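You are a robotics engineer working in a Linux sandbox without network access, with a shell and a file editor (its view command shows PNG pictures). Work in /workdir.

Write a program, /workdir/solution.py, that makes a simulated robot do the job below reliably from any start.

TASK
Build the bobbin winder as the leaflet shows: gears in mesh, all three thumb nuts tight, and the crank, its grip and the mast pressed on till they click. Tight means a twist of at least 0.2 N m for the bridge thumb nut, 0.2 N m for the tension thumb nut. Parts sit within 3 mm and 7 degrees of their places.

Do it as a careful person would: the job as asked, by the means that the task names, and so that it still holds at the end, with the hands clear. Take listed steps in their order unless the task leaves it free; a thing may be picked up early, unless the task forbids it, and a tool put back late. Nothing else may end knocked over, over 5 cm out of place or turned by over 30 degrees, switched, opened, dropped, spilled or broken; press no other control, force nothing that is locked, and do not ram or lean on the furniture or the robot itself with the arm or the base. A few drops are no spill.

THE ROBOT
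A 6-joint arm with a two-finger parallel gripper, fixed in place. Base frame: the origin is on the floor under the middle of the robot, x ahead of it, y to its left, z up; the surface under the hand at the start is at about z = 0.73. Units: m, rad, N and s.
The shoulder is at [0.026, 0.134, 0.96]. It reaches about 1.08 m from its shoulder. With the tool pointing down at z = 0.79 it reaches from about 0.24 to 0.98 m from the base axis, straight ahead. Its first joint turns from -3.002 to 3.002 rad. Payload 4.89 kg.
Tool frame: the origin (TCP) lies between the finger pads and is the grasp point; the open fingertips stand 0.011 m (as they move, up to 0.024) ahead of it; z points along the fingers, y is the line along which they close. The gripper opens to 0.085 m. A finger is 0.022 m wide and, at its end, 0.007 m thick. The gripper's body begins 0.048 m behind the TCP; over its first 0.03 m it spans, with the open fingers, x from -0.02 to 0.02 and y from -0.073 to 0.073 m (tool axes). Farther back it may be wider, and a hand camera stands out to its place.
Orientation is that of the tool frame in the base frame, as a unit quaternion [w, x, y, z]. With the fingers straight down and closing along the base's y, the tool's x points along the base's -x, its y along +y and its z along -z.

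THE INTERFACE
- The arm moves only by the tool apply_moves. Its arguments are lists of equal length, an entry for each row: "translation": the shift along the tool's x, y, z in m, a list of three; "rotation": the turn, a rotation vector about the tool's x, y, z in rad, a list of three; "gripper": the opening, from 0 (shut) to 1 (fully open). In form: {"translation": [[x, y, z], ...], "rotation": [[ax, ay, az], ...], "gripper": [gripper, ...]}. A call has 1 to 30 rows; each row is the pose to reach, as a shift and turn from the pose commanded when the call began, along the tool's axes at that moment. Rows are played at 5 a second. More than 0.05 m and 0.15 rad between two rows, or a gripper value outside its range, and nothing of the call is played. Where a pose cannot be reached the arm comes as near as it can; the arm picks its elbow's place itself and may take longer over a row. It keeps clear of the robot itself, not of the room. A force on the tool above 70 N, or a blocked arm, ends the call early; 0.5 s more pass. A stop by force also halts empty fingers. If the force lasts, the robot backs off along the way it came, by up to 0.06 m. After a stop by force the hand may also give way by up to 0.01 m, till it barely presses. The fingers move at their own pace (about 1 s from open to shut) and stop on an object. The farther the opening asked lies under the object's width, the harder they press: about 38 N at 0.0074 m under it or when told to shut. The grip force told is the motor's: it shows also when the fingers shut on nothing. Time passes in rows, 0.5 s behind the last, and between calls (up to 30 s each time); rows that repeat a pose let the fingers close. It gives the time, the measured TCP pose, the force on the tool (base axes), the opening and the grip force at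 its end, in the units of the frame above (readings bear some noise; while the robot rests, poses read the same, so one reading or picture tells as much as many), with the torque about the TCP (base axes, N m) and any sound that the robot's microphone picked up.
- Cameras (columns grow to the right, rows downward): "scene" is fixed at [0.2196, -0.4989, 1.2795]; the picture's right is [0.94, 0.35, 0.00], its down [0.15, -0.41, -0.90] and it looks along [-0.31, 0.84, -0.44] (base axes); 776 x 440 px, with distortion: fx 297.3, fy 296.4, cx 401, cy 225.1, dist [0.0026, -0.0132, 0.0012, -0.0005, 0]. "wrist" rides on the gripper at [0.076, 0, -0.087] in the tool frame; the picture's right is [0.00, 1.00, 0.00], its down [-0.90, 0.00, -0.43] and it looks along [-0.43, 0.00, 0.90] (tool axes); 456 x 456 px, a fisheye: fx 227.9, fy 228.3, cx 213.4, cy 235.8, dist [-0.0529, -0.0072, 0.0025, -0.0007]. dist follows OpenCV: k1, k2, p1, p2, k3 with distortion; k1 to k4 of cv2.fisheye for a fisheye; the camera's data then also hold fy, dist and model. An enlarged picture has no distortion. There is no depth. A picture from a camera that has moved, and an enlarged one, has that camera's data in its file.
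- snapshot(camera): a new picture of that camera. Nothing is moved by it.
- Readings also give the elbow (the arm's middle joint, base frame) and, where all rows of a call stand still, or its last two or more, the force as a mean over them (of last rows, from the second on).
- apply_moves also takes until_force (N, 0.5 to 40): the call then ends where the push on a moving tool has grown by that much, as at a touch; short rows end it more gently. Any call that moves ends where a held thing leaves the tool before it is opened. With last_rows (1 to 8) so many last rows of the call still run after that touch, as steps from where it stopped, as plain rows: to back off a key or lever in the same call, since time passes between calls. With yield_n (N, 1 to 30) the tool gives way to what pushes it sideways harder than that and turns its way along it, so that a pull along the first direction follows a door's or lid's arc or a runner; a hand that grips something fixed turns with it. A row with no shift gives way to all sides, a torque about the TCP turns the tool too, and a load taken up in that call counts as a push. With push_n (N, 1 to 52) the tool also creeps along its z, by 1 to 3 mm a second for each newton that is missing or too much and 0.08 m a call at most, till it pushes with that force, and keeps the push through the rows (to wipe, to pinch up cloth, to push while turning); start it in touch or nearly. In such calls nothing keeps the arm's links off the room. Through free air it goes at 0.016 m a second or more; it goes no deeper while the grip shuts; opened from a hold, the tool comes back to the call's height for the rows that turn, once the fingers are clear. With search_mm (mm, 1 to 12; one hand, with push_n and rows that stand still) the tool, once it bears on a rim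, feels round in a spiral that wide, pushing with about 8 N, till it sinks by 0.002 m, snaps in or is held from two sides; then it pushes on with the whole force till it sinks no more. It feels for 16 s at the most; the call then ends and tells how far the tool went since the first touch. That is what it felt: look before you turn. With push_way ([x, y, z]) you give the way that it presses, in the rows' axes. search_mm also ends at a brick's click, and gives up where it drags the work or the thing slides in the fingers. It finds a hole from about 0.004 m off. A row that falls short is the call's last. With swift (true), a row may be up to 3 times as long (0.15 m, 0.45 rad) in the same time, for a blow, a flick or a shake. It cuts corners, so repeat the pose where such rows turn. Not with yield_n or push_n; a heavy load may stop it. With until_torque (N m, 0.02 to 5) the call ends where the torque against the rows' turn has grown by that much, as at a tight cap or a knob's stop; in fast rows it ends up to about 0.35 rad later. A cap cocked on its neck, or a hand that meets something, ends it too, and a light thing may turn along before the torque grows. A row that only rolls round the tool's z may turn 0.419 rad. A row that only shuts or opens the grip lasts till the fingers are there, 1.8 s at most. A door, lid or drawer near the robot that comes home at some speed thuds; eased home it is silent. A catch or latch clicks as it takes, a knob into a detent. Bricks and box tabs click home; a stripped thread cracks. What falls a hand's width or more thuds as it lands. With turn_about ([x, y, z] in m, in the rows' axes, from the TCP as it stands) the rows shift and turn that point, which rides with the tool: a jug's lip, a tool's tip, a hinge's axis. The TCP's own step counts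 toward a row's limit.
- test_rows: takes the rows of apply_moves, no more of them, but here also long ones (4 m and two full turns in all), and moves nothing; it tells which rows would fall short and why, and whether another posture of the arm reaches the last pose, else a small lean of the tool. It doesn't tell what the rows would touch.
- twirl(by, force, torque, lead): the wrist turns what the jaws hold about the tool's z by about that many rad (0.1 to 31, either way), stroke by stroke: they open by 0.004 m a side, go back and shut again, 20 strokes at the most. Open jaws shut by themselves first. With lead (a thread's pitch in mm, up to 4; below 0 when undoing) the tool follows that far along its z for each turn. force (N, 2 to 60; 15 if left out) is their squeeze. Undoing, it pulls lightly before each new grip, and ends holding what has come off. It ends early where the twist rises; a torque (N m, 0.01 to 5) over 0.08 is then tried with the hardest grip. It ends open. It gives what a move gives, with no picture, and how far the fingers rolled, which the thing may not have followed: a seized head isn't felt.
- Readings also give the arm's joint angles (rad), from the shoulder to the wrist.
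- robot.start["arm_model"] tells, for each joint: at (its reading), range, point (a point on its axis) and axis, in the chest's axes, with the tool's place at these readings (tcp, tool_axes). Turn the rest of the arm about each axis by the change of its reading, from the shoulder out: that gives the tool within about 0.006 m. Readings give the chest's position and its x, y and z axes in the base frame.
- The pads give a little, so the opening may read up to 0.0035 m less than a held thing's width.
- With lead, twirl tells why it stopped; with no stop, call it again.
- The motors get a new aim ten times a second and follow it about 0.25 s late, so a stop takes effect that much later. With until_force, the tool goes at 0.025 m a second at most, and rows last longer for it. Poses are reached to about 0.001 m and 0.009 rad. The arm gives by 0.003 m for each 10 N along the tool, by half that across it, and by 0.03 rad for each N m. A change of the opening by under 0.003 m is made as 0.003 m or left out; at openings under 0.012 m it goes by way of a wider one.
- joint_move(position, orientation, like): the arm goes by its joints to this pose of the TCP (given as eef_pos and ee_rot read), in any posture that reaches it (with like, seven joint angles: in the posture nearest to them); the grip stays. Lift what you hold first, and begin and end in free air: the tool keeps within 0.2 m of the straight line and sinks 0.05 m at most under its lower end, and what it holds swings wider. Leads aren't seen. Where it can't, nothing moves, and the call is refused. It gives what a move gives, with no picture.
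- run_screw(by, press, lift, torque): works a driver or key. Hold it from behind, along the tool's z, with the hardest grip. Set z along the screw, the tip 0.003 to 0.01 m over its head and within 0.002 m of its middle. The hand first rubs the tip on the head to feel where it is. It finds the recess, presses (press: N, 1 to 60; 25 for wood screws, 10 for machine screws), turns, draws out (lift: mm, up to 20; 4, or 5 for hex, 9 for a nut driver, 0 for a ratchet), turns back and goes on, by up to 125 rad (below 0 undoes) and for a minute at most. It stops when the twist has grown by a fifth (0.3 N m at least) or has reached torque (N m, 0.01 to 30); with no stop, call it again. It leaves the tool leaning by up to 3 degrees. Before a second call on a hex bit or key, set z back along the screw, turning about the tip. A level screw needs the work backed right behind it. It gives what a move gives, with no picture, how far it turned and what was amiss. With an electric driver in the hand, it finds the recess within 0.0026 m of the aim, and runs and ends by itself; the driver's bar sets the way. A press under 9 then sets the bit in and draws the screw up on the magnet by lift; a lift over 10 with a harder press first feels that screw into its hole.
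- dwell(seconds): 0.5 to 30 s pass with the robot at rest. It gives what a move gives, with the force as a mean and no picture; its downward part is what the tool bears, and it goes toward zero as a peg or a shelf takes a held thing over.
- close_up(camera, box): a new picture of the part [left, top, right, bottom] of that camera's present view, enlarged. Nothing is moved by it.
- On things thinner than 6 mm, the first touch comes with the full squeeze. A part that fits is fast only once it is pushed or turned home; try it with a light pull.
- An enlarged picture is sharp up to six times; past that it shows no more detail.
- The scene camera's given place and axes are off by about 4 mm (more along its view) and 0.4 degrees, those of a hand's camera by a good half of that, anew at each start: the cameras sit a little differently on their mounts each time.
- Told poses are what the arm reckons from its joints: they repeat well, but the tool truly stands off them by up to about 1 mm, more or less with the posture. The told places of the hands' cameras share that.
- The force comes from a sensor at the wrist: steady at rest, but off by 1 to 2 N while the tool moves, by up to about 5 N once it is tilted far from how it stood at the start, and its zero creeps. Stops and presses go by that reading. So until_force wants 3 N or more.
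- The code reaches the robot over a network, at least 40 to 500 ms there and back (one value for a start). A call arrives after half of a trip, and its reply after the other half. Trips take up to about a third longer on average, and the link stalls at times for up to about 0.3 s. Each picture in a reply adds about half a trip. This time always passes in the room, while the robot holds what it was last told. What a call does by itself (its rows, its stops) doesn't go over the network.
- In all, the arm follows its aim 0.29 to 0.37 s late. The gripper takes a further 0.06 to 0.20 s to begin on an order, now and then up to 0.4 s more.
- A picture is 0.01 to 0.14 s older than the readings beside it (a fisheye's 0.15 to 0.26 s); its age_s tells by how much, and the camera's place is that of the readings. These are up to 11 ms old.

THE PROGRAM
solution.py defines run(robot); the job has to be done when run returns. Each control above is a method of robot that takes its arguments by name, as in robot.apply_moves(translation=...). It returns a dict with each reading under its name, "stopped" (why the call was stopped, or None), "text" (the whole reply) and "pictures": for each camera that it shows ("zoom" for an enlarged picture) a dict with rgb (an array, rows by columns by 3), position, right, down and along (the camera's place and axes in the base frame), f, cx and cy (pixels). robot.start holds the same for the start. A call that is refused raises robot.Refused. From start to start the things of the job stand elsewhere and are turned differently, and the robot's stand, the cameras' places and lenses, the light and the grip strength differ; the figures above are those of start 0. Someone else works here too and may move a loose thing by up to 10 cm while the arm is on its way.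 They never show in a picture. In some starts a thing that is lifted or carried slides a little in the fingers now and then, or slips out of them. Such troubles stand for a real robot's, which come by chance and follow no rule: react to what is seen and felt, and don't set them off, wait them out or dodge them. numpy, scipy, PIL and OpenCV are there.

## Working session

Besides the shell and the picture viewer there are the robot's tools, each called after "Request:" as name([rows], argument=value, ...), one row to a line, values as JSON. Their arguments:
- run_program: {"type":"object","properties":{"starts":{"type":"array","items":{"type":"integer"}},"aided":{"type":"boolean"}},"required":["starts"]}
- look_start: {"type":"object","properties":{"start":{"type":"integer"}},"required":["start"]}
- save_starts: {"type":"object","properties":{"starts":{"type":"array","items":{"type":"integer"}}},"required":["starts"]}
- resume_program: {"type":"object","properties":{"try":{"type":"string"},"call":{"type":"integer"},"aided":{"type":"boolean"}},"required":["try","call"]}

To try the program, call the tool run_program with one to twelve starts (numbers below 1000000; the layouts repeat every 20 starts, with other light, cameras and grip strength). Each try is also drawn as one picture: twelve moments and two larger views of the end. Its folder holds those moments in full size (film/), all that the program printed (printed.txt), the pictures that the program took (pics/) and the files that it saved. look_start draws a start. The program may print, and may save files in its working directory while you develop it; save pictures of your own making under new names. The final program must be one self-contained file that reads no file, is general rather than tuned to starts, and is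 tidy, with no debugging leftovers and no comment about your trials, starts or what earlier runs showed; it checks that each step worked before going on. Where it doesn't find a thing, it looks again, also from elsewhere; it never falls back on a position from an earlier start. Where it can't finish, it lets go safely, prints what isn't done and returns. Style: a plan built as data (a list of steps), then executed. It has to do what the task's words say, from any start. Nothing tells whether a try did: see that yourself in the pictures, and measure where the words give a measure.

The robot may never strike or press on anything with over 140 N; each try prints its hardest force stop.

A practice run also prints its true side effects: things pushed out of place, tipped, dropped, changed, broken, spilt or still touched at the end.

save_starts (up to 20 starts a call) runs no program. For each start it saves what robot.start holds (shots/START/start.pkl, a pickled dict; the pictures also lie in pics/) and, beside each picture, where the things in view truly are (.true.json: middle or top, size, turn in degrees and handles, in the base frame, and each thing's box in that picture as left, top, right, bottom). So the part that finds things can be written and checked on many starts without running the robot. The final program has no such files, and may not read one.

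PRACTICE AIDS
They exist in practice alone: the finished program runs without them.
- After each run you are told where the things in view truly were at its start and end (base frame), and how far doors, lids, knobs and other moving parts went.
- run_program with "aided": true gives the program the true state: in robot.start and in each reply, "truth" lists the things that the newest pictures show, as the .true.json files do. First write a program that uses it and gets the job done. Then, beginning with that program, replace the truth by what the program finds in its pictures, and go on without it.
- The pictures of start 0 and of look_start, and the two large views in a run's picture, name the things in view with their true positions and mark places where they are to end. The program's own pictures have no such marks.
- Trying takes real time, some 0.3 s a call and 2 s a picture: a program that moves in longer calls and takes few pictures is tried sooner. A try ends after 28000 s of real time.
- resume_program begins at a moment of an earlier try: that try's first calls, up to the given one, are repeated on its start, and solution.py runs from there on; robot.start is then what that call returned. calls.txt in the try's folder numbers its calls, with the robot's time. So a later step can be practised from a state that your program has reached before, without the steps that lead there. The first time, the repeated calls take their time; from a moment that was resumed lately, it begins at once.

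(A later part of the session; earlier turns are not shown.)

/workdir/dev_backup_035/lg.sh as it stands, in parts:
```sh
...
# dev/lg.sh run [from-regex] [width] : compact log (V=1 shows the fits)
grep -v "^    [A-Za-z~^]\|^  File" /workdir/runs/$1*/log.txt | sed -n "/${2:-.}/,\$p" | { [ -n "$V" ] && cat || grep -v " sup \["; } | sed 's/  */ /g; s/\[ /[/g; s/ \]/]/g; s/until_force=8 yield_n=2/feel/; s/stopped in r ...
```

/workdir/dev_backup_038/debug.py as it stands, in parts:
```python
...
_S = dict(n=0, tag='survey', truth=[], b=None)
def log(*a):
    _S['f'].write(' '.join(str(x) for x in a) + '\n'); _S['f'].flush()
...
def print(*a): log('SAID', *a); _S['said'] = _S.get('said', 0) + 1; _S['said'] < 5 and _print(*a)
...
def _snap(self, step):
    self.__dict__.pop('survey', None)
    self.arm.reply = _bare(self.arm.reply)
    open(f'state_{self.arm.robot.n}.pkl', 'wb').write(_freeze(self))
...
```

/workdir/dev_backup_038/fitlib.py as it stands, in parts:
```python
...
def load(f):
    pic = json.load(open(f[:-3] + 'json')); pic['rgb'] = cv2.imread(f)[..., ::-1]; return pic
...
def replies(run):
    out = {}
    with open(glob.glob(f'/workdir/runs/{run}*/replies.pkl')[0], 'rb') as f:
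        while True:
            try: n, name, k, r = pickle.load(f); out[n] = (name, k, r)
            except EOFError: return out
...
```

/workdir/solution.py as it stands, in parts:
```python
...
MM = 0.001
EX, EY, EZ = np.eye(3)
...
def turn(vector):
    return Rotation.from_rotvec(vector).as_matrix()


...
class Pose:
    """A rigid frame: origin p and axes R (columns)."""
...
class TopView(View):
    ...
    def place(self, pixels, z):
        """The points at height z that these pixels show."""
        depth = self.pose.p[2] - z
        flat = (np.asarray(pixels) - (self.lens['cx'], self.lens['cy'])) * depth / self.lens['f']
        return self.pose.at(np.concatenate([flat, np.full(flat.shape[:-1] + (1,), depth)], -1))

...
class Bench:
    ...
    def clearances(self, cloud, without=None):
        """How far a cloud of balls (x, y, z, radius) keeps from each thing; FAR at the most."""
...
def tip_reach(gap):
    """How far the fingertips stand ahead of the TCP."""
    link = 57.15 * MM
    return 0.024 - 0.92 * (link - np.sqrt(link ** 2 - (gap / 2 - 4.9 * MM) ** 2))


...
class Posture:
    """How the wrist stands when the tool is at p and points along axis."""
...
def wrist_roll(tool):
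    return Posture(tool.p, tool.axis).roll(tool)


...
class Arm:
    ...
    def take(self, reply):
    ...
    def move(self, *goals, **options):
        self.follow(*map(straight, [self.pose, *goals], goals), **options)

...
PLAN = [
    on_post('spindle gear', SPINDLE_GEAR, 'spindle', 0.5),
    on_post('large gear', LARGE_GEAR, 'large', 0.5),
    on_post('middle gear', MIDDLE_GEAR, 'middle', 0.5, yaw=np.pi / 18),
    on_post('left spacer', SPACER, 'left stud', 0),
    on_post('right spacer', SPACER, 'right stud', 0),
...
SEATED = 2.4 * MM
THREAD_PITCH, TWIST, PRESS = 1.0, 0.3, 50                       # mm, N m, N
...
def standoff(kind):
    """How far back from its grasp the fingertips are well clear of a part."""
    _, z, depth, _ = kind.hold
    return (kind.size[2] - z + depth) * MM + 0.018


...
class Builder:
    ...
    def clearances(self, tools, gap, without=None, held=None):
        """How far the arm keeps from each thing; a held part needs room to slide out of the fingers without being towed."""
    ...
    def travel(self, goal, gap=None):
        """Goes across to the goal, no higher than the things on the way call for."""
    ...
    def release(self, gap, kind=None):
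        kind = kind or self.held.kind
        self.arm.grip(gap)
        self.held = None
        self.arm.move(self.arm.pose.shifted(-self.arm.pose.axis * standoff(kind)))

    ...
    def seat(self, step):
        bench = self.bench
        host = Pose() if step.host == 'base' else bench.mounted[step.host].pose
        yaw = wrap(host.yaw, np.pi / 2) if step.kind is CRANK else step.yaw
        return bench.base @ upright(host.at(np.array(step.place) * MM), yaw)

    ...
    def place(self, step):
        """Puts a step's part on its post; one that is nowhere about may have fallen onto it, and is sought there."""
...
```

```bash
cd /workdir && cat dev/arm.py; cat dev/resume.sh; cat dev/build.sh; cat dev/debug.py
```

```text
# ----------------------------------------------------------------------------- the arm

STRAIGHT_DOWN = np.diag([-1.0, 1.0, -1.0])
CAMERA_MOUNT = Pose([0.076, 0, -0.0875], turn(EY * np.radians(-25.5)) @ np.array([[0, -1, 0], [1, 0, 0], [0, 0, 1.0]]))
SHOULDER, PEDESTAL = np.array([(0.06, 0, 0.96), (0.06, 0, 0.8)])
SIDE_OFFSET, HAND_LENGTH, WRIST_LINK = 0.134, 0.242, 0.1
MAX_STRETCH, MAX_ROLL = 0.795, 2.9
FULL_GAP, PAD_GIVE = 0.085, 0.0045
ARM_GIVE = 0.38 * MM    # for each newton along the tool
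STRIDE, LADEN_STRIDE, ROW_TURN, ROWS = 0.045, 0.03, 0.135, 30


def hand_axes(yaw, pitch=0.0):
    """Tool axes: fingers down and the camera behind them as seen along yaw; pitch points them back."""
    return turn(EZ * yaw) @ STRAIGHT_DOWN @ turn(EY * pitch)


def tip_reach(gap):
    """How far the fingertips stand ahead of the TCP."""
    link = 57.15 * MM
    return 0.024 - 0.92 * (link - np.sqrt(link ** 2 - (gap / 2 - 4.9 * MM) ** 2))


def balls(low, high, radius):
    """Balls (x, y, z, radius) that fill a box; sizes in mm, result in m."""
    lines = [np.linspace(a + radius, b - radius, int(np.ceil((b - a - 2 * radius) / (1.6 * radius))) + 1)
             for a, b in zip(low, high)]
    return np.stack(np.meshgrid(*lines, [radius]), -1).reshape(-1, 4) * MM


FINGER = np.vstack([balls((-11.5, 0, -8), (11.5, 9, 0.3), 2), balls((-12, 0, -21), (12, 14, -6), 4),
                    balls((-13, 0, -44), (13, 22, -17), 7), balls((-21, -4, -78), (21, 44, -40), 12)])
HAND = np.vstack([balls((-24, -76, -102), (24, 76, -46), 16), balls((-45, -45, -135), (45, 45, -94), 18),
                  balls((-61, -22, -130), (-24, 22, -79), 8), balls((36, -26, -132), (104, 26, -72), 16),
                  balls((-50, -50, -240), (50, 50, -105), 50)])


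def hand_balls(gap):
    finger = FINGER + (0, gap / 2, tip_reach(gap), 0)
    return np.vstack([finger, finger * (1, -1, 1, 1), HAND])


def finger_screen(gap):
    """The fingers as things that hide what lies behind them."""
    inner, tip = gap / 2 / MM - 0.7, tip_reach(gap) / MM + 1
    return Shape(blocks=[((-12, min(s * inner, s * (inner + thick)), -60), (12, max(s * inner, s * (inner + thick)), end))
                         for s in (-1, 1) for thick, end in ((10, tip), (15, tip - 7), (24, tip - 20))])


class Posture:
    """How the wrist stands when the tool is at p and points along axis."""

    def __init__(self, p, axis):
        self.p, self.axis = p, axis
        self.wrist = p - HAND_LENGTH * axis
        off = self.wrist - SHOULDER
        self.radius = np.hypot(*off[:2])
        across = heading(bearing(off) + np.arccos(min(1.0, SIDE_OFFSET / self.radius)))
        self.link = unit(np.cross(axis, across))
        self.knuckle = self.wrist - WRIST_LINK * self.link
        self.forearm = self.knuckle - SIDE_OFFSET * across

    def roll(self, tool):
        return float(np.arctan2(tool.R[:, 1] @ -self.link, tool.R[:, 0] @ -self.link))

    def tool(self, roll):
        x = -np.cos(roll) * self.link - np.sin(roll) * np.cross(self.link, self.axis)
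        return Pose(self.p, np.column_stack([x, np.cross(self.axis, x), self.axis]))

    @property
    def balls(self):
        return np.c_[[self.wrist, self.knuckle, self.forearm], [0.075] * 3]


def wrist_roll(tool):
    return Posture(tool.p, tool.axis).roll(tool)


def reachable(tool):
    posture = Posture(tool.p, tool.axis)
    return (np.linalg.norm(posture.forearm - SHOULDER) < MAX_STRETCH and posture.radius > 0.23
            and np.linalg.norm(posture.forearm - PEDESTAL) > 0.27 and abs(posture.roll(tool)) < MAX_ROLL)


def drawn_in(tool):
    """The tool, brought nearer by as much as it lies beyond the arm's reach."""
    off = Posture(tool.p, tool.axis).forearm - SHOULDER
    excess = np.hypot(*off[:2]) - np.sqrt((MAX_STRETCH + 0.01) ** 2 - off[2] ** 2)
    return tool.shifted(-max(excess, 0) * heading(bearing(off)))


def between(start, goal, shares):
    """Poses on the straight way from start to goal; the wrist rolls the way that its joint allows."""
    roll, lean = wrist_roll(start), turn_vector(swing(start.axis, goal.axis))
    return [Posture(start.p + s * (goal.p - start.p), turn(s * lean) @ start.axis).tool(
        roll + s * (wrist_roll(goal) - roll)) for s in shares]


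def course(*stops):
    """Poses close together on the straight ways from stop to stop."""
    way = [stops[0]]
    for a, b in zip(stops, stops[1:]):
        turns = abs(wrist_roll(b) - wrist_roll(a)) + np.linalg.norm(b.axis - a.axis)
        way += between(a, b, np.linspace(0, 1, 3 + int(np.linalg.norm(b.p - a.p) / 0.015 + turns / 0.15))[1:])
    return way


def plumb(tool):
    return Posture(tool.p, -EZ).tool(wrist_roll(tool))


def eased(way, stride):
    """Rows along a way (poses) that speed up and slow down; stride is the longest row."""
    lengths = np.cumsum([0] + [max(np.linalg.norm(b.p - a.p) / stride, np.linalg.norm(turn_vector(a.R.T @ b.R)) / ROW_TURN)
                               for a, b in zip(way, way[1:])])
    pace = np.zeros(0)
    while pace.sum() < lengths[-1] - 0.003:
        ranks = np.arange(len(pace) + 1)
        pace = np.minimum(0.35 * (np.minimum(ranks, ranks[::-1]) + 1), 1.0)
    marks = np.interp(np.cumsum(pace) / max(pace.sum(), 1e-9) * lengths[-1], lengths, np.arange(len(way)))
    legs = np.minimum(marks.astype(int), len(way) - 2)
    return [between(way[i], way[i + 1], [mark - i])[0] for i, mark in zip(legs, marks)]


def swivelled(tool, pivot, angles):
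    """The tool's poses as it is turned by these angles about the upright through a point."""
    return [upright(pivot, angle) @ tool.shifted(-pivot) for angle in angles]


def straight(start, goal):
    return between(start, goal, np.linspace(0, 1, 9))


class Arm:
    """Moves in the base frame, and pictures from the hand camera."""

    def __init__(self, robot):
        self.robot = robot
        self.clicked = False
        self.holds = 0.0        # the width of what the fingers hold
        self.take(robot.start)
        self.lens = {k: v for k, v in robot.start['pictures']['wrist'].items() if k != 'rgb'}
        self.frame_size = np.array(robot.start['pictures']['wrist']['rgb'].shape[1::-1])
        self.mount_error = Pose()
        self.balance = np.ones(3)
        self.gap_order = FULL_GAP

    def take(self, reply):
        w, x, y, z = reply['ee_rot']
        self.pose = Pose(reply['eef_pos'], Rotation.from_quat([x, y, z, w]).as_matrix())
        self.gap = reply['finger_gap']
        self.reply = reply
        self.clicked |= 'snap' in (reply.get('heard') or '')
        if self.holds and self.gap < self.holds - PAD_GIVE:
            self.holds = 0.0
            raise Trouble('the part slipped out of the fingers')

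    @property
    def camera(self):
        return self.pose @ CAMERA_MOUNT @ self.mount_error

    def play(self, poses, gap=None, **options):
        """Plays rows given as poses in the base frame; tells why they were stopped, if they were."""
        self.gap_order = self.gap_order if gap is None else float(np.clip(gap, 0, FULL_GAP))
        origin = self.pose
        for i in range(0, len(poses), ROWS):
            steps = [origin.inverse() @ pose for pose in poses[i:i + ROWS]]
            self.take(self.robot.apply_moves(
                translation=[s.p.tolist() for s in steps], rotation=[turn_vector(s.R).tolist() for s in steps],
                gripper=[self.gap_order / FULL_GAP] * len(steps), **options))
            if self.reply['stopped']:
                return self.reply['stopped']
            if 'out of reach' in self.reply['text']:
                raise Trouble('the arm fell short of a pose')
            origin = poses[i + len(steps) - 1]
        return None

    def follow(self, *ways, gap=None, rest=2):
        """Goes along these ways through free air."""
        rows = [row for way in ways for row in eased(way, LADEN_STRIDE if self.holds else STRIDE)]
        stopped = self.play([drawn_in(row) for row in rows + [ways[-1][-1]] * (rest if rows else 1)], gap)
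        if stopped:
            raise Trouble(f'the arm was stopped on its way ({stopped})')

    def move(self, *goals, **options):
        self.follow(*map(straight, [self.pose, *goals], goals), **options)

    def feel(self, start, way, pace, force, **options):
        """Goes straight from a pose nearby, at this pace (m a row); tells whether it touched something."""
        if apart(self.pose, start) > 0.01:
            self.move(start)
        count = int(np.ceil(np.linalg.norm(way) / pace))
        rows = [start.shifted(way * i / count) for i in range(count + 1)]
        return self.play(rows, until_force=force, **options) is not None

    def push(self, rows, force, **options):
        """Plays rows while it presses along the tool, then lets the pressure go."""
        self.play(rows, push_n=force, **options)
        self.play([self.pose.shifted(ARM_GIVE * (self.pose.axis @ self.reply['ft_force']) * self.pose.axis)] * 2)

    def grip(self, gap):
        self.holds = 0.0
        self.play([self.pose] * 2, gap)

    def clasp(self, width):
        """Closes on a thing of this width; tells whether it is there."""
        self.grip(width - 0.012)
        if -PAD_GIVE < self.gap - width < 0.002:
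            self.holds = width
        return bool(self.holds)

    def picture(self, box):
        """An enlarged picture; its camera's place tells the tool's pose more finely than the readings do."""
        picture = self.robot.close_up(camera='wrist', box=[float(v) for v in box])['pictures']['zoom']
        self.pose = told_pose(picture) @ CAMERA_MOUNT.inverse()
        return View(picture, told_pose(picture) @ self.mount_error, self.balance)

    def look(self, centre, radius):
        """An enlarged picture of the ball round a point."""
        middle = self.camera.local(centre)
        across = unit(np.cross(middle, EY))
        ring = [middle + radius * (np.cos(a) * across + np.sin(a) * unit(np.cross(middle, across)))
                for a in np.arange(8) * np.pi / 4]
        pixels = to_pixels(self.lens, np.array(ring))
        return self.picture((*np.clip(pixels.min(0), 0, self.frame_size - 20),
                             *np.clip(pixels.max(0), 20, self.frame_size)))

    def scan(self, centre, half, count):
        """A top view of the level square round a point, from count by count enlarged pictures."""
        yaw = bearing(-self.pose.R[:, 0])
        tile = np.array([(x, y, 0) for x in (-1.06, 0, 1.06) for y in (-1.06, 0, 1.06)]) * half / count
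        ticks = ((np.arange(count) * 2 + 1) / count - 1) * half
        views = []
        for x in ticks:
            for y in ticks:
                pixels = to_pixels(self.lens, self.camera.local(upright(centre, yaw).at(tile + (x, y, 0))))
                views.append(self.picture((*np.clip(pixels.min(0), 0, self.frame_size - 20),
                                           *np.clip(pixels.max(0), 20, self.frame_size))))
        return TopView(views, centre, half, half / count / (228 if count == 1 else 150), yaw)
#!/bin/bash
# dev/resume.sh RUN CALL [count] [extra file] : solution.py that resumes from that state
cd /workdir; dev/build.sh debug.py $4
python3 - <<P >> solution.py
import base64, glob
print('_RESUME = ($2, %r)' % base64.b64encode(open(glob.glob('runs/$1*/state_$2.pkl')[0], 'rb').read()).decode())
print('_COUNT = ${3:-99}')
P
#!/bin/bash
# dev/build.sh [extra files] -> solution.py
cd /workdir/dev; cat vision.py parts.py find.py bench.py arm.py build.py "$@" > ../solution.py; python3 -m pyflakes ../solution.py 2>/dev/null | grep -v "imported but\|redefinition"; python3 -c "import runpy; runpy.run_path('/workdir/solution.py')"


# ============================================================================= development aids (not in the final program)
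import os, sys, traceback, time, pickle
np.set_printoptions(precision=2, suppress=True, linewidth=200)
_S = dict(n=0, tag='survey', truth=[], b=None)
def log(*a):
    _S['f'].write(' '.join(str(x) for x in a) + '\n'); _S['f'].flush()
_print = print
def print(*a): log('SAID', *a); _S['said'] = _S.get('said', 0) + 1; _S['said'] < 5 and _print(*a)
def _p(pose): return f'{pose.p/MM} yaw {np.degrees(pose.yaw):.1f} tilt {np.degrees(pose.tilt):.1f}'
def _overlay(name, view, bodies, screens=()):
    im = cv2.resize(view.image.clip(0, 255).astype('u1'), None, fx=1, fy=1)
    for shape, pose in bodies:
        for q in Trace(view, shape, pose, screens).pixels: im[int(q[1] + .5), int(q[0] + .5)] = (255, 0, 255)
    _S['n'] += 1
    fn = f"o{_S['n']:03d}_{_S['tag'].replace(' ', '_')}_{name}.png"
    cv2.imwrite(fn, im[..., ::-1]); return fn[:4]
def _name(shape):
    for n, v in globals().items():
        if n.isupper() and (v is shape or getattr(v, 'shape', None) is shape): return n
    return shape.blocks / MM
_refine = refine
def refine(shape, pose, views, slack, screens=(), *a, **k):
    out = _refine(shape, pose, views, slack, screens, *a, **k)
    who = sys._getframe(1).f_code.co_name
    if who not in ('sightings', 'calibrate', 'find_base'):
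        fns = [_overlay(who, v, [(shape, out)], screens) for v in views]
        ax = k.get('axes', np.eye(3))
        with open('fits.pkl', 'ab') as f:
            pickle.dump(dict(who=who, tag=_S['tag'], fn=fns[0], shape=_name(shape), start=(pose.p, pose.R), out=(out.p, out.R), axes=ax, slack=slack,
                             views=[(v.image.clip(0, 255).round().astype('u1'), v.lens, v.pose.p, v.pose.R) for v in views],
                             screens=[(_name(sh), w.p, w.R) for sh, w in screens]), f)
        log(f'  {who} {fns[0]} d', (out.p - pose.p) @ ax / MM, 'rot', np.degrees(turn_vector(out.R @ pose.R.T) @ ax),
            'sup', [round(support(shape, out, [v], screens), 2) for v in views], f'z {out.p[2]/MM:.1f}')
    return out
def _wrap(cls, name, after=None, before=None):
    f = getattr(cls, name)
    def g(self, *a, **k):
        if before: before(self, *a, **k)
        r = f(self, *a, **k)
        if after: after(self, r, *a, **k)
        return r
    setattr(cls, name, g)
import io, base64
def _globals(): return {id(v): n for n, v in globals().items() if isinstance(v, (type, Kind, Shape)) and not n.startswith('_') and getattr(v, '__module__', None) == Pose.__module__}
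def _freeze(o):
    names = _globals(); f = io.BytesIO(); p = pickle.Pickler(f)
    p.persistent_id = lambda v: 'robot' if isinstance(v, _Spy) else ('step', PLAN.index(v)) if isinstance(v, Step) and v in PLAN else names.get(id(v))
    p.dump(o); return f.getvalue()
def _thaw(data, robot):
    u = pickle.Unpickler(io.BytesIO(data))
    u.persistent_load = lambda n: robot if n == 'robot' else PLAN[n[1]] if isinstance(n, tuple) else globals()[n]
    return u.load()
def _bare(r): return {k: ({c: {a: b for a, b in p.items() if a != 'rgb'} for c, p in v.items()} if k == 'pictures' else v) for k, v in r.items()}
def _snap(self, step):
    self.__dict__.pop('survey', None)
    self.arm.reply = _bare(self.arm.reply)
    open(f'state_{self.arm.robot.n}.pkl', 'wb').write(_freeze(self))
def _tag(self, step, *a): _snap(self, step); _S['tag'] = step.name; log(f'== {step.name} #{self.arm.robot.n} t={self.arm.reply["clock"]} real {time.time()-_S["t0"]:.0f}')
_wrap(Builder, 'mount', before=_tag)
_wrap(Builder, 'calibrate', lambda s, r: log('mount', s.arm.mount_error.p / MM, turn_vector(s.arm.mount_error.R) * 1e3, 'base', _p(s.bench.base)))
_wrap(Builder, 'find_base', lambda s, r: log('rough base', _p(s.bench.base)))
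_wrap(Builder, 'check_base', lambda s, r: log('checked base', _p(s.bench.base)))
_wrap(Builder, 'insert', lambda s, r, step, a: log(f'  left {r/MM:.2f} side', ((s.arm.pose @ s.held.pose).p - s.seat(step).p)[:2] / MM))
_wrap(Builder, 'height', lambda s, r, step, h: log('  height NONE' if r is None else f'  height {r/MM:.2f} yaw {np.degrees(s.bench.mounted[step.name].pose.yaw):.1f}'))
_wrap(Builder, 'measure', lambda s, r, part, *a: log(f'  measured {r} {_p(part.pose)} sc {part.score:.2f}'))
_wrap(Builder, 'sight_host', lambda s, r, step: log(f'  host {_p(s.bench.mounted[step.host].pose)}'))
_wrap(Builder, 'sight_held', lambda s, r, **k: log(f'  held', s.held.pose.p / MM, f'tilt {180-np.degrees(s.held.pose.tilt):.1f} yaw {np.degrees(s.held.pose.yaw):.1f} sc {s.held.score:.2f}'))
_wrap(Builder, 'choose_grasp', lambda s, g, part, step: log(f'  NO GRASP {_p(part.pose)}') if g is None else log(f'  grasp {_p(part.pose)} sc {part.score:.2f} cost {g.cost:.2f} gap {g.gap/MM:.0f} pitch {180-np.degrees(g.hold.tilt):.0f} roll {wrist_roll(part.pose @ g.hold.inverse()):.2f}', g.hold.p / MM))
_wrap(Builder, 'locate', lambda s, r, part: r or log(f'  NOT LOCATED {_p(part.pose)}'))
_wrap(Builder, 'drag', lambda s, r, part: log(f'  DRAGGED {_p(part.pose)}'))
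_wrap(Builder, 'set_down', before=lambda s, *a: log('  set down'))
def _stock(b, r, tops, wanted):
    for t in tops: _overlay('stock', t, [p.body for p in b.loose])
    log(f'stock [{len(b.loose)}/{len(wanted)}]', '; '.join(f'{p.kind.name} {p.score:.2f}' + (f'^{np.degrees(p.pose.tilt):.0f}' if p.pose.tilt > 0.1 else '') for p in b.loose if p.score < 0.45 or p.pose.tilt > 0.1))
_wrap(Bench, 'take_stock', _stock)
_wrap(Bench, 'follow_trays', lambda b, r, top: log('  trays', *[f'{t.pose.p[:2]/MM} {np.degrees(t.pose.yaw):.1f}' for t in b.trays]))
class _Spy:
    def __init__(s, robot): s.r = robot; s.start = robot.start; s.Refused = robot.Refused; s.n = 0
    def __getattr__(s, name):
        def call(**k):
            r = getattr(s.r, name)(**k); s.n += 1
            with open('replies.pkl', 'ab') as f: pickle.dump((s.n, name, k, _bare(r)), f)
            if name not in ('close_up', 'snapshot'):
                extra = [l for l in r['text'].split('\n') if l.split(':')[0] not in ('clock', 'eef_pos', 'ee_rot', 'ft_force', 'ft_torque', 'finger_gap', 'grasp_force', 'joint angles', 'elbow', 'chest position', 'chest axes', 'mean force') and l.strip() and 'joints allow' not in l and not l.startswith('stopped in row')]
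                opts = {a: b for a, b in k.items() if a not in ('translation', 'rotation', 'gripper')}
                still = 'translation' in k and np.abs(k['translation']).max() < 1e-4
                if extra or (opts and opts != {'until_force': 6}) or r['stopped'] or still or np.abs(r['ft_force']).max() > 4:
                    log(f'    #{s.n}', name.replace('apply_moves', ''), ' '.join(f'{a}={b}' for a, b in opts.items()), f"t {r['clock']} z {r['eef_pos'][2]/MM:.1f} gap {r['finger_gap']/MM:.1f} gf {r['grasp_force']} F", np.array(r['ft_force']), 'Tz', r['ft_torque'][2], 'STOP:' if r['stopped'] else '', (r['stopped'] or '').replace('the force on the tool changed by as much as was asked', 'touch').split('; the commanded')[0], '|'.join(extra))
            return r
        return call
_run = run
def run(robot):
    _S['f'] = open('log.txt', 'w'); _S['t0'] = time.time()
    try:
        spy = _Spy(robot)
        if '_RESUME' in globals():
            b = _thaw(base64.b64decode(_RESUME[1]), spy); spy.n = _RESUME[0]; b.arm.__dict__.setdefault('clicked', False); b.arm.__dict__.setdefault('holds', 0.0)
            if '_experiment' in globals(): _experiment(b)
            else: b.survey = lambda: None; w = b.wanted; b.survey = lambda: setattr(b, 'wanted', w); b.execute([s for s in PLAN if s.name not in b.bench.mounted][:globals().get('_COUNT', 99)])
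        else:
            _run(spy)
    except Exception:
        log(traceback.format_exc()); print(traceback.format_exc()[-120:])
    log('end', f'real {time.time()-_S["t0"]:.0f}')
```

```bash
cd /workdir && for s in 113 128; do d=$(ls -d runs/03[89]_start$s); echo $d; cat $d/printed.txt; sed -n '150,205p' $d/calls.txt | awk '{printf "%s:%s:%s  ", $1,$2,$4}'; echo; done; echo; for d in runs/03[5-7]_start*; do [ -f $d/log.txt ] && { echo "$d $(awk '/== left thumb nut/{f=1} /== right thumb nut/{f=0} f&&/twirl/' $d/log.txt | sed 's/by=31 force=15 torque=0.3 lead=1.0//' | cut -c1-330 | tail -1)"; }; done | tail -40
```

```text
runs/038_start113
left thumb nut: the left thumb nut is not fast
cone holder: the part slipped out of the fingers
The bobbin winder is built.
150:289.2:close_up  151:293.1:apply_moves  152:294.6:apply_moves  153:296.2:apply_moves  154:296.5:close_up  155:298.4:apply_moves  156:300.0:apply_moves  157:368.1:twirl  158:369.5:apply_moves  159:433.5:twirl  160:435.0:apply_moves  161:487.3:twirl  162:489.2:apply_moves  163:490.8:apply_moves  164:492.5:apply_moves  165:492.7:close_up  166:497.9:apply_moves  167:498.1:close_up  168:501.4:apply_moves  169:501.6:close_up  170:502.0:close_up  171:505.4:apply_moves  172:505.6:close_up  173:507.5:apply_moves  174:509.2:apply_moves  175:525.6:twirl  176:526.9:apply_moves  177:528.5:apply_moves  178:528.8:close_up  179:533.4:apply_moves  180:533.5:close_up  181:537.1:apply_moves  182:537.3:close_up  183:540.3:apply_moves  184:542.1:apply_moves  185:542.3:close_up  186:544.0:apply_moves  187:549.1:apply_moves  188:549.5:close_up  189:550.0:close_up  190:554.3:apply_moves  191:555.9:apply_moves  192:557.6:apply_moves  193:557.8:close_up  194:559.7:apply_moves  195:561.3:apply_moves  196:628.8:twirl  197:630.2:apply_moves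  198:695.2:twirl  199:696.7:apply_moves  200:733.3:twirl  201:734.6:apply_moves  202:736.2:apply_moves  203:736.4:close_up  204:738.8:apply_moves  205:739.1:close_up  
runs/038_start128
left thumb nut: the left thumb nut is not fast
left thumb nut: the left thumb nut is not fast
bobbin: the part slipped out of the fingers
The bobbin winder is built.
150:229.0:apply_moves  151:229.1:close_up  152:232.0:apply_moves  153:233.7:apply_moves  154:233.8:close_up  155:235.3:apply_moves  156:239.6:apply_moves  157:239.7:close_up  158:240.0:close_up  159:246.8:apply_moves  160:248.3:apply_moves  161:249.9:apply_moves  162:251.4:apply_moves  163:251.5:close_up  164:255.5:apply_moves  165:255.6:close_up  166:258.6:apply_moves  167:258.7:close_up  168:261.8:apply_moves  169:263.5:apply_moves  170:263.6:close_up  171:265.1:apply_moves  172:271.5:apply_moves  173:271.6:close_up  174:272.1:close_up  175:279.0:apply_moves  176:285.8:apply_moves  177:286.9:apply_moves  178:288.7:apply_moves  179:290.3:apply_moves  180:290.4:close_up  181:294.7:apply_moves  182:294.8:close_up  183:299.9:apply_moves  184:300.1:close_up  185:302.9:apply_moves  186:304.6:apply_moves  187:304.8:close_up  188:306.2:apply_moves  189:311.1:apply_moves  190:311.3:close_up  191:311.6:close_up  192:315.5:apply_moves  193:316.9:apply_moves  194:318.4:apply_moves  195:318.5:close_up  196:320.3:apply_moves  197:321.9:apply_moves  198:396.3:twirl  199:397.6:apply_moves  200:437.1:twirl  201:438.8:apply_moves  202:440.4:apply_moves  203:441.9:apply_moves  204:442.0:close_up  205:444.0:apply_moves  

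runs/035_start88 
runs/035_start89     #182 twirl  t 536.4 z 798.9 gap 38.4 gf 0.0 F [-0.4 -0.7 -0.7] Tz 0.01 STOP: the twist at the wrist rose to the torque asked for fingers rolled: 4.398|strokes: 4|stopped: the twist at the wrist rose to the torque asked for
runs/035_start90     #167 twirl  t 461.0 z 799.5 gap 38.4 gf 0.0 F [ 0.  -0.3  0.6] Tz 0.0 STOP: the twist at the wrist rose to the torque asked for fingers rolled: 1.414|strokes: 3|stopped: the twist at the wrist rose to the torque asked for
runs/035_start91     #221 twirl  t 521.1 z 799.9 gap 38.5 gf 0.0 F [-0.1 -0.4  0.1] Tz -0.01 STOP: the twist at the wrist rose to the torque asked for fingers rolled: 3.491|strokes: 4|stopped: the twist at the wrist rose to the torque asked for
runs/035_start92     #180 twirl  t 516.7 z 799.1 gap 39.2 gf 0.1 F [ 0.2 -0.1  0.4] Tz 0.01 STOP: the twist at the wrist rose to the torque asked for fingers rolled: 3.159|strokes: 4|stopped: the twist at the wrist rose to the torque asked for
runs/035_start93     #170 twirl  t 467.5 z 799.8 gap 39.3 gf 0.0 F [-0.3  0.5 -0.2] Tz -0.01 STOP: the twist at the wrist rose to the torque asked for fingers rolled: 3.56|strokes: 4|stopped: the twist at the wrist rose to the torque asked for
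runs/035_start94     #166 twirl  t 484.8 z 798.9 gap 38.0 gf 0.0 F [ 0.7  0.6 -0.8] Tz 0.04 STOP: the twist at the wrist rose to the torque asked for fingers rolled: 3.962|strokes: 4|stopped: the twist at the wrist rose to the torque asked for
runs/035_start95     #170 twirl  t 479.2 z 799.6 gap 38.1 gf 0.1 F [ 0.4  0.4 -0.4] Tz 0.0 STOP: the twist at the wrist rose to the torque asked for fingers rolled: 4.398|strokes: 4|stopped: the twist at the wrist rose to the torque asked for
runs/035_start96     #160 twirl  t 437.3 z 799.3 gap 38.5 gf 0.1 F [ 1.   0.5 -0.4] Tz -0.01 STOP: the twist at the wrist rose to the torque asked for fingers rolled: 3.526|strokes: 4|stopped: the twist at the wrist rose to the torque asked for
runs/035_start97     #160 twirl  t 463.8 z 798.9 gap 38.0 gf 0.0 F [-0.6  0.1 -0.2] Tz -0.04 STOP: the twist at the wrist rose to the torque asked for fingers rolled: 2.251|strokes: 3|stopped: the twist at the wrist rose to the torque asked for
runs/035_start98     #214 twirl  t 549.6 z 799.4 gap 38.5 gf 0.0 F [-0.7 -0.5 -0.7] Tz 0.02 STOP: the twist at the wrist rose to the torque asked for fingers rolled: 3.543|strokes: 4|stopped: the twist at the wrist rose to the torque asked for
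runs/035_start99     #158 twirl  t 514.9 z 798.9 gap 38.0 gf 0.1 F [-0.1 -1.5  1.1] Tz 0.01 STOP: the twist at the wrist rose to the torque asked for fingers rolled: 3.508|strokes: 4|stopped: the twist at the wrist rose to the torque asked for
runs/037_start100     #228 twirl  t 599.0 z 799.0 gap 38.4 gf 0.1 F [ 0.2 -0.6  0.2] Tz -0.01 STOP: the twist at the wrist rose to the torque asked for fingers rolled: 2.269|strokes: 3|stopped: the twist at the wrist rose to the torque asked for
runs/037_start101     #161 twirl  t 498.3 z 799.1 gap 38.0 gf 0.1 F [ 0.   0.3 -0.6] Tz -0.01 STOP: the twist at the wrist rose to the torque asked for fingers rolled: 2.234|strokes: 3|stopped: the twist at the wrist rose to the torque asked for
runs/037_start102     #158 twirl  t 489.9 z 799.6 gap 38.0 gf 0.0 F [-0.7  1.4 -0.7] Tz 0.01 STOP: the twist at the wrist rose to the torque asked for fingers rolled: 2.199|strokes: 3|stopped: the twist at the wrist rose to the torque asked for
runs/037_start103     #158 twirl  t 521.9 z 799.3 gap 38.0 gf 0.1 F [-0.4  0.   0.1] Tz 0.0 STOP: the twist at the wrist rose to the torque asked for fingers rolled: 2.234|strokes: 3|stopped: the twist at the wrist rose to the torque asked for
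runs/037_start104     #200 twirl  t 493.6 z 799.6 gap 38.0 gf 0.1 F [ 0.   0.5 -0.2] Tz -0.01 STOP: the twist at the wrist rose to the torque asked for fingers rolled: 3.962|strokes: 4|stopped: the twist at the wrist rose to the torque asked for
runs/037_start105     #158 twirl  t 489.2 z 800.0 gap 37.8 gf 0.1 F [ 0.4 -0.7 -0.8] Tz -0.01 STOP: the twist at the wrist rose to the torque asked for fingers rolled: 6.301|strokes: 5|stopped: the twist at the wrist rose to the torque asked for
runs/037_start106     #182 twirl  t 486.9 z 799.4 gap 38.0 gf 0.1 F [-0.8 -0.2 -0.6] Tz 0.01 STOP: the twist at the wrist rose to the torque asked for fingers rolled: 3.979|strokes: 4|stopped: the twist at the wrist rose to the torque asked for
runs/037_start107     #162 twirl  t 471.9 z 798.8 gap 38.1 gf 0.0 F [-0.7  0.1  0.7] Tz 0.0 STOP: the twist at the wrist rose to the torque asked for fingers rolled: 2.217|strokes: 3|stopped: the twist at the wrist rose to the torque asked for
runs/037_start109     #243 twirl  t 730.5 z 799.5 gap 39.1 gf 0.0 F [-0.1  0.5 -0.1] Tz -0.01 STOP: the twist at the wrist rose to the torque asked for fingers rolled: 4.835|strokes: 4|stopped: the twist at the wrist rose to the torque asked for
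runs/037_start110     #180 twirl  t 536.4 z 800.1 gap 38.0 gf 0.1 F [0.2 0.4 0. ] Tz -0.01 STOP: the twist at the wrist rose to the torque asked for fingers rolled: 3.927|strokes: 4|stopped: the twist at the wrist rose to the torque asked for
runs/037_start88     #167 twirl  t 552.2 z 799.3 gap 39.7 gf 0.1 F [-0.4 -0.1  0.6] Tz 0.0 STOP: the twist at the wrist rose to the torque asked for fingers rolled: 3.176|strokes: 5|stopped: the twist at the wrist rose to the torque asked for
runs/037_start98     #196 twirl  t 521.9 z 800.0 gap 38.1 gf 0.0 F [-0.7 -0.8 -0.4] Tz 0.01 STOP: the twist at the wrist rose to the torque asked for fingers rolled: 6.667|strokes: 5|stopped: the twist at the wrist rose to the torque asked for
```

```bash
cd /workdir && sed -n 1,200p dev/parts.py | grep -n "POSTS\|BLACK_NUT\|SPINDLE_GEAR\|BRIDGE\|BRASS_NUT" ; grep -n -A12 "^POSTS" dev/parts.py; grep -n -A4 "^BLACK_NUT\|^SPINDLE_GEAR\|^BRIDGE\|^BRASS_NUT" dev/parts.py; ls runs | tail -15
```

```text
71:SPINDLE_GEAR = Kind(
80:BRIDGE_HOLES = ((-87, 3.5), (-53, 8), (-23, 8), (31, 11.1), (87, 3.5))
81:BRIDGE = Kind(
83:    Shape(rectangle(-99, 99, 17, 6, 4) + [circle(r, 6, (x, 0)) for x, r in BRIDGE_HOLES],
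87:    mark=Shape([circle(r, 6, (x, 0)) for x, r in BRIDGE_HOLES[1:4]]), repeat=np.pi,
89:BLACK_NUT = thumb_nut('black thumb nut', BLACK)
90:BRASS_NUT = thumb_nut('brass thumb nut', Either(BRASS, GLARE))
139:POSTS = {  # x, y, height, radius and the radius of the flat tip
143:POST_BODIES = ([(x, y, radius, 0, radius, height - 0.5) for x, y, height, radius, _ in POSTS.values()]
144:               + turned((10, 0), (10, 10), centre=POSTS['tension'][:2]))
145:POST_MARKS = ([circle(tip, height, (x, y), 36) for x, y, height, _, tip in POSTS.values()]
146:              + [circle(7.7, 0.5, POSTS[name][:2]) for name in ('large', 'middle', 'spindle')])
139:POSTS = {  # x, y, height, radius and the radius of the flat tip
140-    'right stud': (126, 0, 37, 3, 2), 'large': (70, 0, 26, 3, 1.8), 'middle': (16, 0, 20, 3, 1.8),
141-    'spindle': (-14, 0, 17, 3, 1.8), 'left stud': (-48, 0, 37, 3, 2), 'mast': (-54, 50, 16, 3.4, 2.3),
142-    'cone': (-114, 32, 28, 4.1, 2.9), 'tension': (-102, -40, 54, 3, 2)}
143-POST_BODIES = ([(x, y, radius, 0, radius, height - 0.5) for x, y, height, radius, _ in POSTS.values()]
144-               + turned((10, 0), (10, 10), centre=POSTS['tension'][:2]))
145-POST_MARKS = ([circle(tip, height, (x, y), 36) for x, y, height, _, tip in POSTS.values()]
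146-              + [circle(7.7, 0.5, POSTS[name][:2]) for name in ('large', 'middle', 'spindle')])
147-POST_SET = Shape(POST_MARKS, drums=[(*body[:5], body[5] - 0.8) for body in POST_BODIES])
148-PLATE = Shape(blocks=[((-152, -68.5, -16), (148.5, 68.5, -0.5))])
149-BASE = Shape(POST_MARKS, drums=POST_BODIES, blocks=[((-152.2, -68.5, -16), (148.4, 68.5, 0))], rounding=3)
71:SPINDLE_GEAR = Kind(
72-    'spindle gear',
73-    Shape(teeth(12, 10) + [circle(5.7, 21.5), circle(1.9, 37)],
74-          turned((7, 10), (7, 17)) + turned((2.7, 21.5), (2.7, 36)),
75-          turned((14, 0), (14, 10)) + turned((7, 17), (5.7, 19), (5.7, 21.5))),
--
80:BRIDGE_HOLES = ((-87, 3.5), (-53, 8), (-23, 8), (31, 11.1), (87, 3.5))
81:BRIDGE = Kind(
82-    'bridge',
83-    Shape(rectangle(-99, 99, 17, 6, 4) + [circle(r, 6, (x, 0)) for x, r in BRIDGE_HOLES],
84-          blocks=[((-99, -17, 0), (99, 17, 6))]),
85-    PALE, rectangle(-95, 95, 14, 6, 6), (0, 6, 99, 17), (99, 17, 6), (0, 3, 4, 34), 2 * np.pi,
--
89:BLACK_NUT = thumb_nut('black thumb nut', BLACK)
90:BRASS_NUT = thumb_nut('brass thumb nut', Either(BRASS, GLARE))
91-THROW = 37.3
92-CRANK_PIN = [circle(2.3, 27.2, (THROW, 0), 40)], turned((3.45, 14), (3.45, 26), centre=(THROW, 0))
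93-CRANK = Kind(
94-    'crank', Shape(CRANK_PIN[0] + rectangle(-5.6, 5.6, 5.6, 0), CRANK_PIN[1],
037_start107
037_start109
037_start110
037_start88
037_start98
038_start111
038_start112
038_start113
038_start114
038_start115
038_start116
038_start117
038_start118
038_start119
038_start128
```

```bash
cd /workdir && grep -l "thumb nut is not fast" runs/0[23]*/log.txt | tr '\n' ' '; echo; for d in runs/037_start109 runs/037_start88; do echo $d; awk '/== left thumb nut/{f=1} /== right thumb nut/{f=0} f' $d/log.txt | grep -n "twirl\|SAID\|height\|==\|fit_base" | sed 's/by=31 force=15 torque=0.3 lead=1.0//' | cut -c1-260; done; grep -n -A8 "^def thumb_nut" dev/parts.py; grep "^==" runs/037_start98/log.txt | sed -n 6,12p
```

```text
runs/031_start69/log.txt runs/033_start79/log.txt runs/037_start98/log.txt 
runs/037_start109
1:== left thumb nut #221 t=524.5 real 633
12:  fit_base o255 d [ 0.07 -0.21  0.  ] rot [-0.   -0.    0.09] sup [0.61] z 746.0
13:  fit_base o256 d [-0.22 -0.04 -0.  ] rot [-0.  0. -0.] sup [0.57] z 746.0
21:  height 5.69 yaw -0.2
22:    #239 twirl  t 624.3 z 802.2 gap 38.4 gf 0.1 F [-0.4  0.1 -0.5] Tz -0.01   fingers rolled: 17.104|strokes: 6
23:    #241 twirl  t 691.3 z 800.4 gap 38.9 gf 0.0 F [-0.1  0.   0.4] Tz 0.0   fingers rolled: 15.708|strokes: 6
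24:    #243 twirl  t 730.5 z 799.5 gap 39.1 gf 0.0 F [-0.1  0.5 -0.1] Tz -0.01 STOP: the twist at the wrist rose to the torque asked for fingers rolled: 4.835|strokes: 4|stopped: the twist at the wrist rose to the torque asked for
28:  height -0.33 yaw -0.1
runs/037_start88
1:== left thumb nut #145 t=336.6 real 439
12:  fit_base o133 d [0.07 0.28 0.  ] rot [ 0.   -0.   -0.05] sup [0.53] z 746.0
13:  fit_base o134 d [1.12 0.27 0.  ] rot [-0.   -0.    0.01] sup [0.42] z 746.0
21:  height 5.48 yaw 180.0
22:    #163 twirl  t 442.1 z 803.3 gap 38.7 gf 0.0 F [-0.1  0.3  0.6] Tz 0.0   fingers rolled: 18.675|strokes: 7
23:    #165 twirl  t 507.7 z 800.6 gap 38.7 gf 0.0 F [-0.6  0.3  0.4] Tz -0.01   fingers rolled: 15.708|strokes: 6
24:    #167 twirl  t 552.2 z 799.3 gap 39.7 gf 0.1 F [-0.4 -0.1  0.6] Tz 0.0 STOP: the twist at the wrist rose to the torque asked for fingers rolled: 3.176|strokes: 5|stopped: the twist at the wrist rose to the torque asked for
28:  height 0.05 yaw 180.0
47:def thumb_nut(name, colour):
48-    shape = Shape([circle(13, 4.3), circle(12.7, 14), circle(3.15, 14), circle(2.9, 0), circle(7.8, 0)],
49-                  turned((7.8, 0), (7.8, 2.7)) + turned((13, 4.3), (13, 13.5)),
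50-                  turned((7.8, 2.7), (13, 4.3)) + turned((12.7, 13), (12.7, 14)))
51-    return Kind(name, shape, colour, [circle(8, 14), circle(13, 9), circle(5.5, 0)], (0, 14, 13, 13), (13, 13, 14),
52-                (0, 10, 4, 26), headstand=True)
53-
54-
55-REST = 8
== bridge #151 t=269.1 real 399
== left thumb nut #169 t=311.4 real 451
== left thumb nut #192 t=479.6 real 621
== right thumb nut #199 t=524.8 real 677
== crank #230 t=734.2 real 913
== crank grip #259 t=799.8 real 994
== felt #299 t=892.4 real 1088
```

```bash
cd /workdir && for d in runs/037_start98 runs/033_start79 runs/031_start69; do echo $d; awk '/== left thumb nut/{f=1} /== right thumb nut/{f=0} f' $d/log.txt | grep -n "twirl\|SAID\|height\|==\|fit_base" | sed 's/by=31 force=15 torque=0.3 lead=1.0//' | cut -c1-300; done; python3 - <<'P'
import pickle
f=open('/workdir/runs/037_start98/replies.pkl','rb')
while True:
    try: n,name,k,r=pickle.load(f)
    except EOFError: break
    if name=='twirl' and n<200: print(n,k); print(r['text'])
P
```

```text
runs/037_start98
1:== left thumb nut #169 t=311.4 real 451
12:  fit_base o100 d [-0.11  0.07  0.  ] rot [ 0.   -0.   -0.03] sup [0.61] z 746.0
13:  fit_base o101 d [-0.06 -0.03  0.  ] rot [-0.    0.    0.02] sup [0.68] z 746.0
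21:  height 6.04 yaw -60.0
22:    #187 twirl  t 408.3 z 803.2 gap 38.5 gf 0.2 F [ 0.  -1.6 -0.4] Tz 0.01   fingers rolled: 18.5|strokes: 7
23:    #189 twirl  t 474.3 z 806.8 gap 0.0 gf 40.7 F [-1.3 -1.2  1.6] Tz 0.02 STOP: the grip shut on nothing fingers rolled: 12.566|strokes: 5|stopped: the grip shut on nothing
25:SAID left thumb nut: the left thumb nut is not fast
26:== left thumb nut #192 t=479.6 real 621
29:  height 1.36 yaw -60.0
30:    #196 twirl  t 521.9 z 800.0 gap 38.1 gf 0.0 F [-0.7 -0.8 -0.4] Tz 0.01 STOP: the twist at the wrist rose to the torque asked for fingers rolled: 6.667|strokes: 5|stopped: the twist at the wrist rose to the torque asked for
34:  height -0.10 yaw -60.0
runs/033_start79
1:== left thumb nut #137 t=243.1 real 383
30:  fit_base o117 d [-0.03  0.15  0.  ] rot [0.   0.   0.01] sup [0.53] z 746.0
31:  fit_base o118 d [-0.08  0.35  0.  ] rot [-0.    0.   -0.02] sup [0.7] z 746.0
39:  height 5.96 yaw -15.0
40:    #167 twirl  t 375.6 z 803.7 gap 38.4 gf 0.0 F [-0.8  0.   0.1] Tz 0.0   fingers rolled: 15.533|strokes: 6
41:    #169 twirl  t 440.2 z 801.0 gap 38.4 gf 0.1 F [-0.2 -0.3  0. ] Tz -0.01   fingers rolled: 15.708|strokes: 6
42:    #171 twirl  t 488.5 z 800.7 gap 37.9 gf 0.1 F [-0.6 -0.3  0.1] Tz 0.01 STOP: the twist at the wrist rose to the torque asked for fingers rolled: 6.65|strokes: 5|stopped: the twist at the wrist rose to the torque asked for
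46:  height -0.32 yaw -15.4
runs/031_start69
1:== left thumb nut #158 t=323.3 real 454
12:  fit_base o112 d [-0.09  0.07 -0.  ] rot [0.   0.   0.11] sup [0.55] z 746.0
13:  fit_base o113 d [0.02 0.18 0.  ] rot [ 0.    0.   -0.01] sup [0.6] z 746.0
21:  height 5.98 yaw -14.9
22:    #175 twirl  t 420.2 z 801.8 gap 38.2 gf 0.1 F [ 0.2  0.8 -0.4] Tz -0.02   fingers rolled: 17.104|strokes: 6
23:    #177 twirl  t 485.7 z 799.0 gap 38.2 gf 0.0 F [-0.7  0.  -0.4] Tz 0.0   fingers rolled: 15.708|strokes: 6
24:    #179 twirl  t 528.5 z 800.7 gap 47.6 gf 51.2 F [-0.7  0.7 -1.1] Tz 0.06 STOP: the grip shut on nothing fingers rolled: 3.142|strokes: 2|stopped: the grip shut on nothing
26:SAID left thumb nut: the left thumb nut is not fast
27:== left thumb nut #182 t=538.8 real 808
30:  fit_base o119 d [-0.75  0.2  -0.  ] rot [ 0.   -0.    0.08] sup [0.59] z 746.0
31:  fit_base o120 d [ 0.11 -0.24  0.  ] rot [ 0.  0. -0.] sup [0.94] z 746.0
34:  height 0.57 yaw -14.9
35:    #188 twirl  t 564.6 z 797.7 gap 37.8 gf 0.0 F [ 0.   0.3 -1.1] Tz 0.0 STOP: the twist at the wrist rose to the torque asked for fingers rolled: 1.885|strokes: 3|stopped: the twist at the wrist rose to the torque asked for
39:  height -0.40 yaw -14.9
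187 {'by': 31, 'force': 15, 'torque': 0.3, 'lead': 1.0}
clock: 408.3
eef_pos: [0.3505, 0.4117, 0.8032]
ee_rot: [-0.008, 0.814, 0.581, -0.001]
ft_force: [0.0, -1.6, -0.4]
mean force: [-0.35, -1.49, -0.11]
ft_torque: [0.22, -0.01, 0.01]
finger_gap: 0.0385
grasp_force: 0.2
joint angles: [0.679, 0.358, 0.0, 2.136, 2.491, 1.555, 2.58]
elbow: [0.1709, 0.0991, 1.3578]
chest position: [-0.0001, -0.0001, 0.9601]
chest axes: [[1.0, 0.0, 0.0], [0.0, 1.0, 0.0], [0.0, 0.0, 1.0]]
fingers rolled: 18.5
strokes: 7
189 {'by': 31, 'force': 15, 'torque': 0.3, 'lead': 1.0}
clock: 474.3
eef_pos: [0.3491, 0.4116, 0.8068]
ee_rot: [0.001, -0.585, 0.811, -0.003]
ft_force: [-1.3, -1.2, 1.6]
ft_torque: [0.12, -0.07, 0.02]
finger_gap: 0.0
grasp_force: 40.7
joint angles: [0.691, 0.351, 0.0, 2.135, 2.487, 1.578, -0.559]
elbow: [0.1679, 0.0981, 1.359]
chest position: [-0.0001, -0.0001, 0.9601]
chest axes: [[1.0, 0.0, 0.0], [0.0, 1.0, 0.0], [0.0, 0.0, 1.0]]
fingers rolled: 12.566
strokes: 5
stopped: the grip shut on nothing
196 {'by': 31, 'force': 15, 'torque': 0.3, 'lead': 1.0}
clock: 521.9
eef_pos: [0.3506, 0.412, 0.8]
ee_rot: [-0.005, -0.338, 0.941, 0.008]
ft_force: [-0.7, -0.8, -0.4]
mean force: [-0.7, -0.81, -0.17]
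ft_torque: [0.11, -0.1, 0.01]
finger_gap: 0.0381
grasp_force: 0.0
joint angles: [0.679, 0.365, 0.0, 2.138, 2.499, 1.553, -0.01]
elbow: [0.1741, 0.101, 1.3568]
chest position: [-0.0001, -0.0001, 0.9601]
chest axes: [[1.0, 0.0, 0.0], [0.0, 1.0, 0.0], [0.0, 0.0, 1.0]]
fingers rolled: 6.667
strokes: 5
stopped: the twist at the wrist rose to the torque asked for
```

```bash
cd /workdir && cat > dev/exp_twirl.py <<'P'


def _experiment(b):
    step = [s for s in PLAN if s.name == 'left thumb nut'][0]
    _S['tag'] = step.name
    b.place(step)
    height = b.height(step, 9.5 * MM)
    _snap(b, step)
    log('state', b.arm.robot.n)
    arm, kind = b.arm, step.kind
    width = kind.hold[3] * MM
    part = b.bench.mounted[step.name]
    grasp = b.seat(step).p + ((kind.size[2] - 6.5) * MM + tip_reach(width)) * EZ
    rolls = np.arange(-2.8, 2.81, 0.1)
    post = Posture(grasp, -EZ)
    room = [b.clearances([post.tool(r)], width + 0.012, without=part).min() / MM for r in rolls]
    log('room', np.c_[rolls, room].round(1).tolist())
    log('roll now', wrist_roll(arm.pose), 'j7', arm.reply['joint angles'])
    arc = 1.8
    def cost(r):
        return min(b.clearances([post.tool(r + s * a) for a in np.linspace(0, arc, 10)], width + 0.012, without=part).min() for s in (1,))
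    # which way does the roll go when the tool turns about its z by a positive angle
    t = post.tool(0.0)
    log('roll after +0.3 about z', wrist_roll(t @ Pose(R=turn(EZ * 0.3))))
    sign = np.sign(wrist_roll(t @ Pose(R=turn(EZ * 0.3))))
    starts = [r for r in rolls if abs(r + sign * arc) < 2.8]
    best = max(starts, key=lambda r: min(0.01, b.clearances([post.tool(r + sign * a) for a in np.linspace(0, arc, 10)], width + 0.012, without=part).min()) - 1e-4 * abs(r + sign * arc / 2))
    log('start roll', best)
    def tool(above): return Posture(grasp + max(above, 0) * EZ, -EZ).tool(best)
    b.travel(tool(height + standoff(kind)), width + 0.01)
    for i in range(30):
        arm.move(tool(height), gap=width + 0.01)
        j = arm.reply['joint angles'][-1]; t0 = arm.reply['clock']
        arm.take(arm.robot.twirl(by=arc, force=15, torque=TWIST, lead=THREAD_PITCH))
        log('j7', j, '->', arm.reply['joint angles'][-1], 'dt', round(arm.reply['clock'] - t0, 1), 'roll', round(wrist_roll(arm.pose), 2))
        height -= arm.reply['fingers rolled'] / (2 * np.pi) * THREAD_PITCH * MM
        if arm.reply['stopped']: break
    b.release(width + 0.01, kind)
    b.height(step, SEATED)
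P
dev/resume.sh 037_start98 169 99 exp_twirl.py; tail -c 100 solution.py
```

```text
wW/jPPwGrf2Zx7+c/lHSUYnWMB21pc2hhcHOUaBFoFEsAhZRoFoeUUpQoSwFLAEsDhpRoHolow3SUYnViLg==')
_COUNT = 99
```

Request:
resume_program(try="037_start98", call=169)

```text
start 98: the program ran to its end; ended at 632 s after 63 calls; force stops 0; side effects: none; picture: runs/039_start98/film.png
truly, at the start (base frame, m): winder base middle [0.371, 0.453, 0.765], turned 63.0 degrees; large gear middle [0.676, 0.274, 0.762], turned -37.0 degrees; middle gear middle [0.442, 0.229, 0.741], turned 64.0 degrees; spindle gear middle [0.709, 0.203, 0.755], turned -179.0 degrees; bridge spacer middle [0.575, 0.11, 0.744], turned -147.0 degrees; bridge spacer middle [0.483, 0.14, 0.744], turned 122.0 degrees; gear bridge middle [0.547, 0.249, 0.748], turned 53.0 degrees; bare steel bobbin middle [0.185, 0.796, 0.736], turned -34.0 degrees; tension disc middle [0.161, 0.592, 0.747], turned -45.0 degrees; tension disc middle [0.211, 0.541, 0.747], turned -45.0 degrees; tension felt middle [0.11, 0.643, 0.747], turned -45.0 degrees; tension spring middle [0.205, 0.652, 0.744], turned 158.0 degrees; cone holder middle [0.08, 0.595, 0.753], turned -135.0 degrees; small thread cone middle [0.286, 0.792, 0.769], turned -27.0 degrees; bridge thumb nut middle [0.597, 0.051, 0.744], turned -140.0 degrees; bridge thumb nut middle [0.151, 0.488, 0.744], turned 101.0 degrees
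truly, at the end (base frame, m): winder base middle [0.371, 0.453, 0.765], turned 63.0 degrees; large gear middle [0.404, 0.517, 0.772], turned -26.0 degrees; spindle gear middle [0.366, 0.443, 0.765], turned -146.0 degrees; bridge spacer middle [0.351, 0.413, 0.753], turned 133.0 degrees; gear bridge middle [0.39, 0.49, 0.763], turned 63.0 degrees; tension disc middle [0.161, 0.592, 0.747], turned -45.0 degrees; tension disc middle [0.211, 0.541, 0.747], turned -45.0 degrees; tension felt middle [0.11, 0.643, 0.747], turned -45.0 degrees; cone holder middle [0.08, 0.595, 0.753], turned -135.0 degrees; small thread cone middle [0.286, 0.792, 0.769], turned -27.0 degrees; bridge thumb nut middle [0.597, 0.051, 0.744], turned -140.0 degrees; bridge thumb nut middle [0.35, 0.412, 0.773], turned 85.0 degrees; winder crank middle [0.596, 0.224, 0.75], turned -130.0 degrees; crank grip middle [0.679, 0.15, 0.747], turned -137.0 degrees; tension thumb nut middle [0.279, 0.629, 0.744], turned -149.0 degrees; thread mast middle [0.299, 0.674, 0.798], turned -45.0 degrees
```

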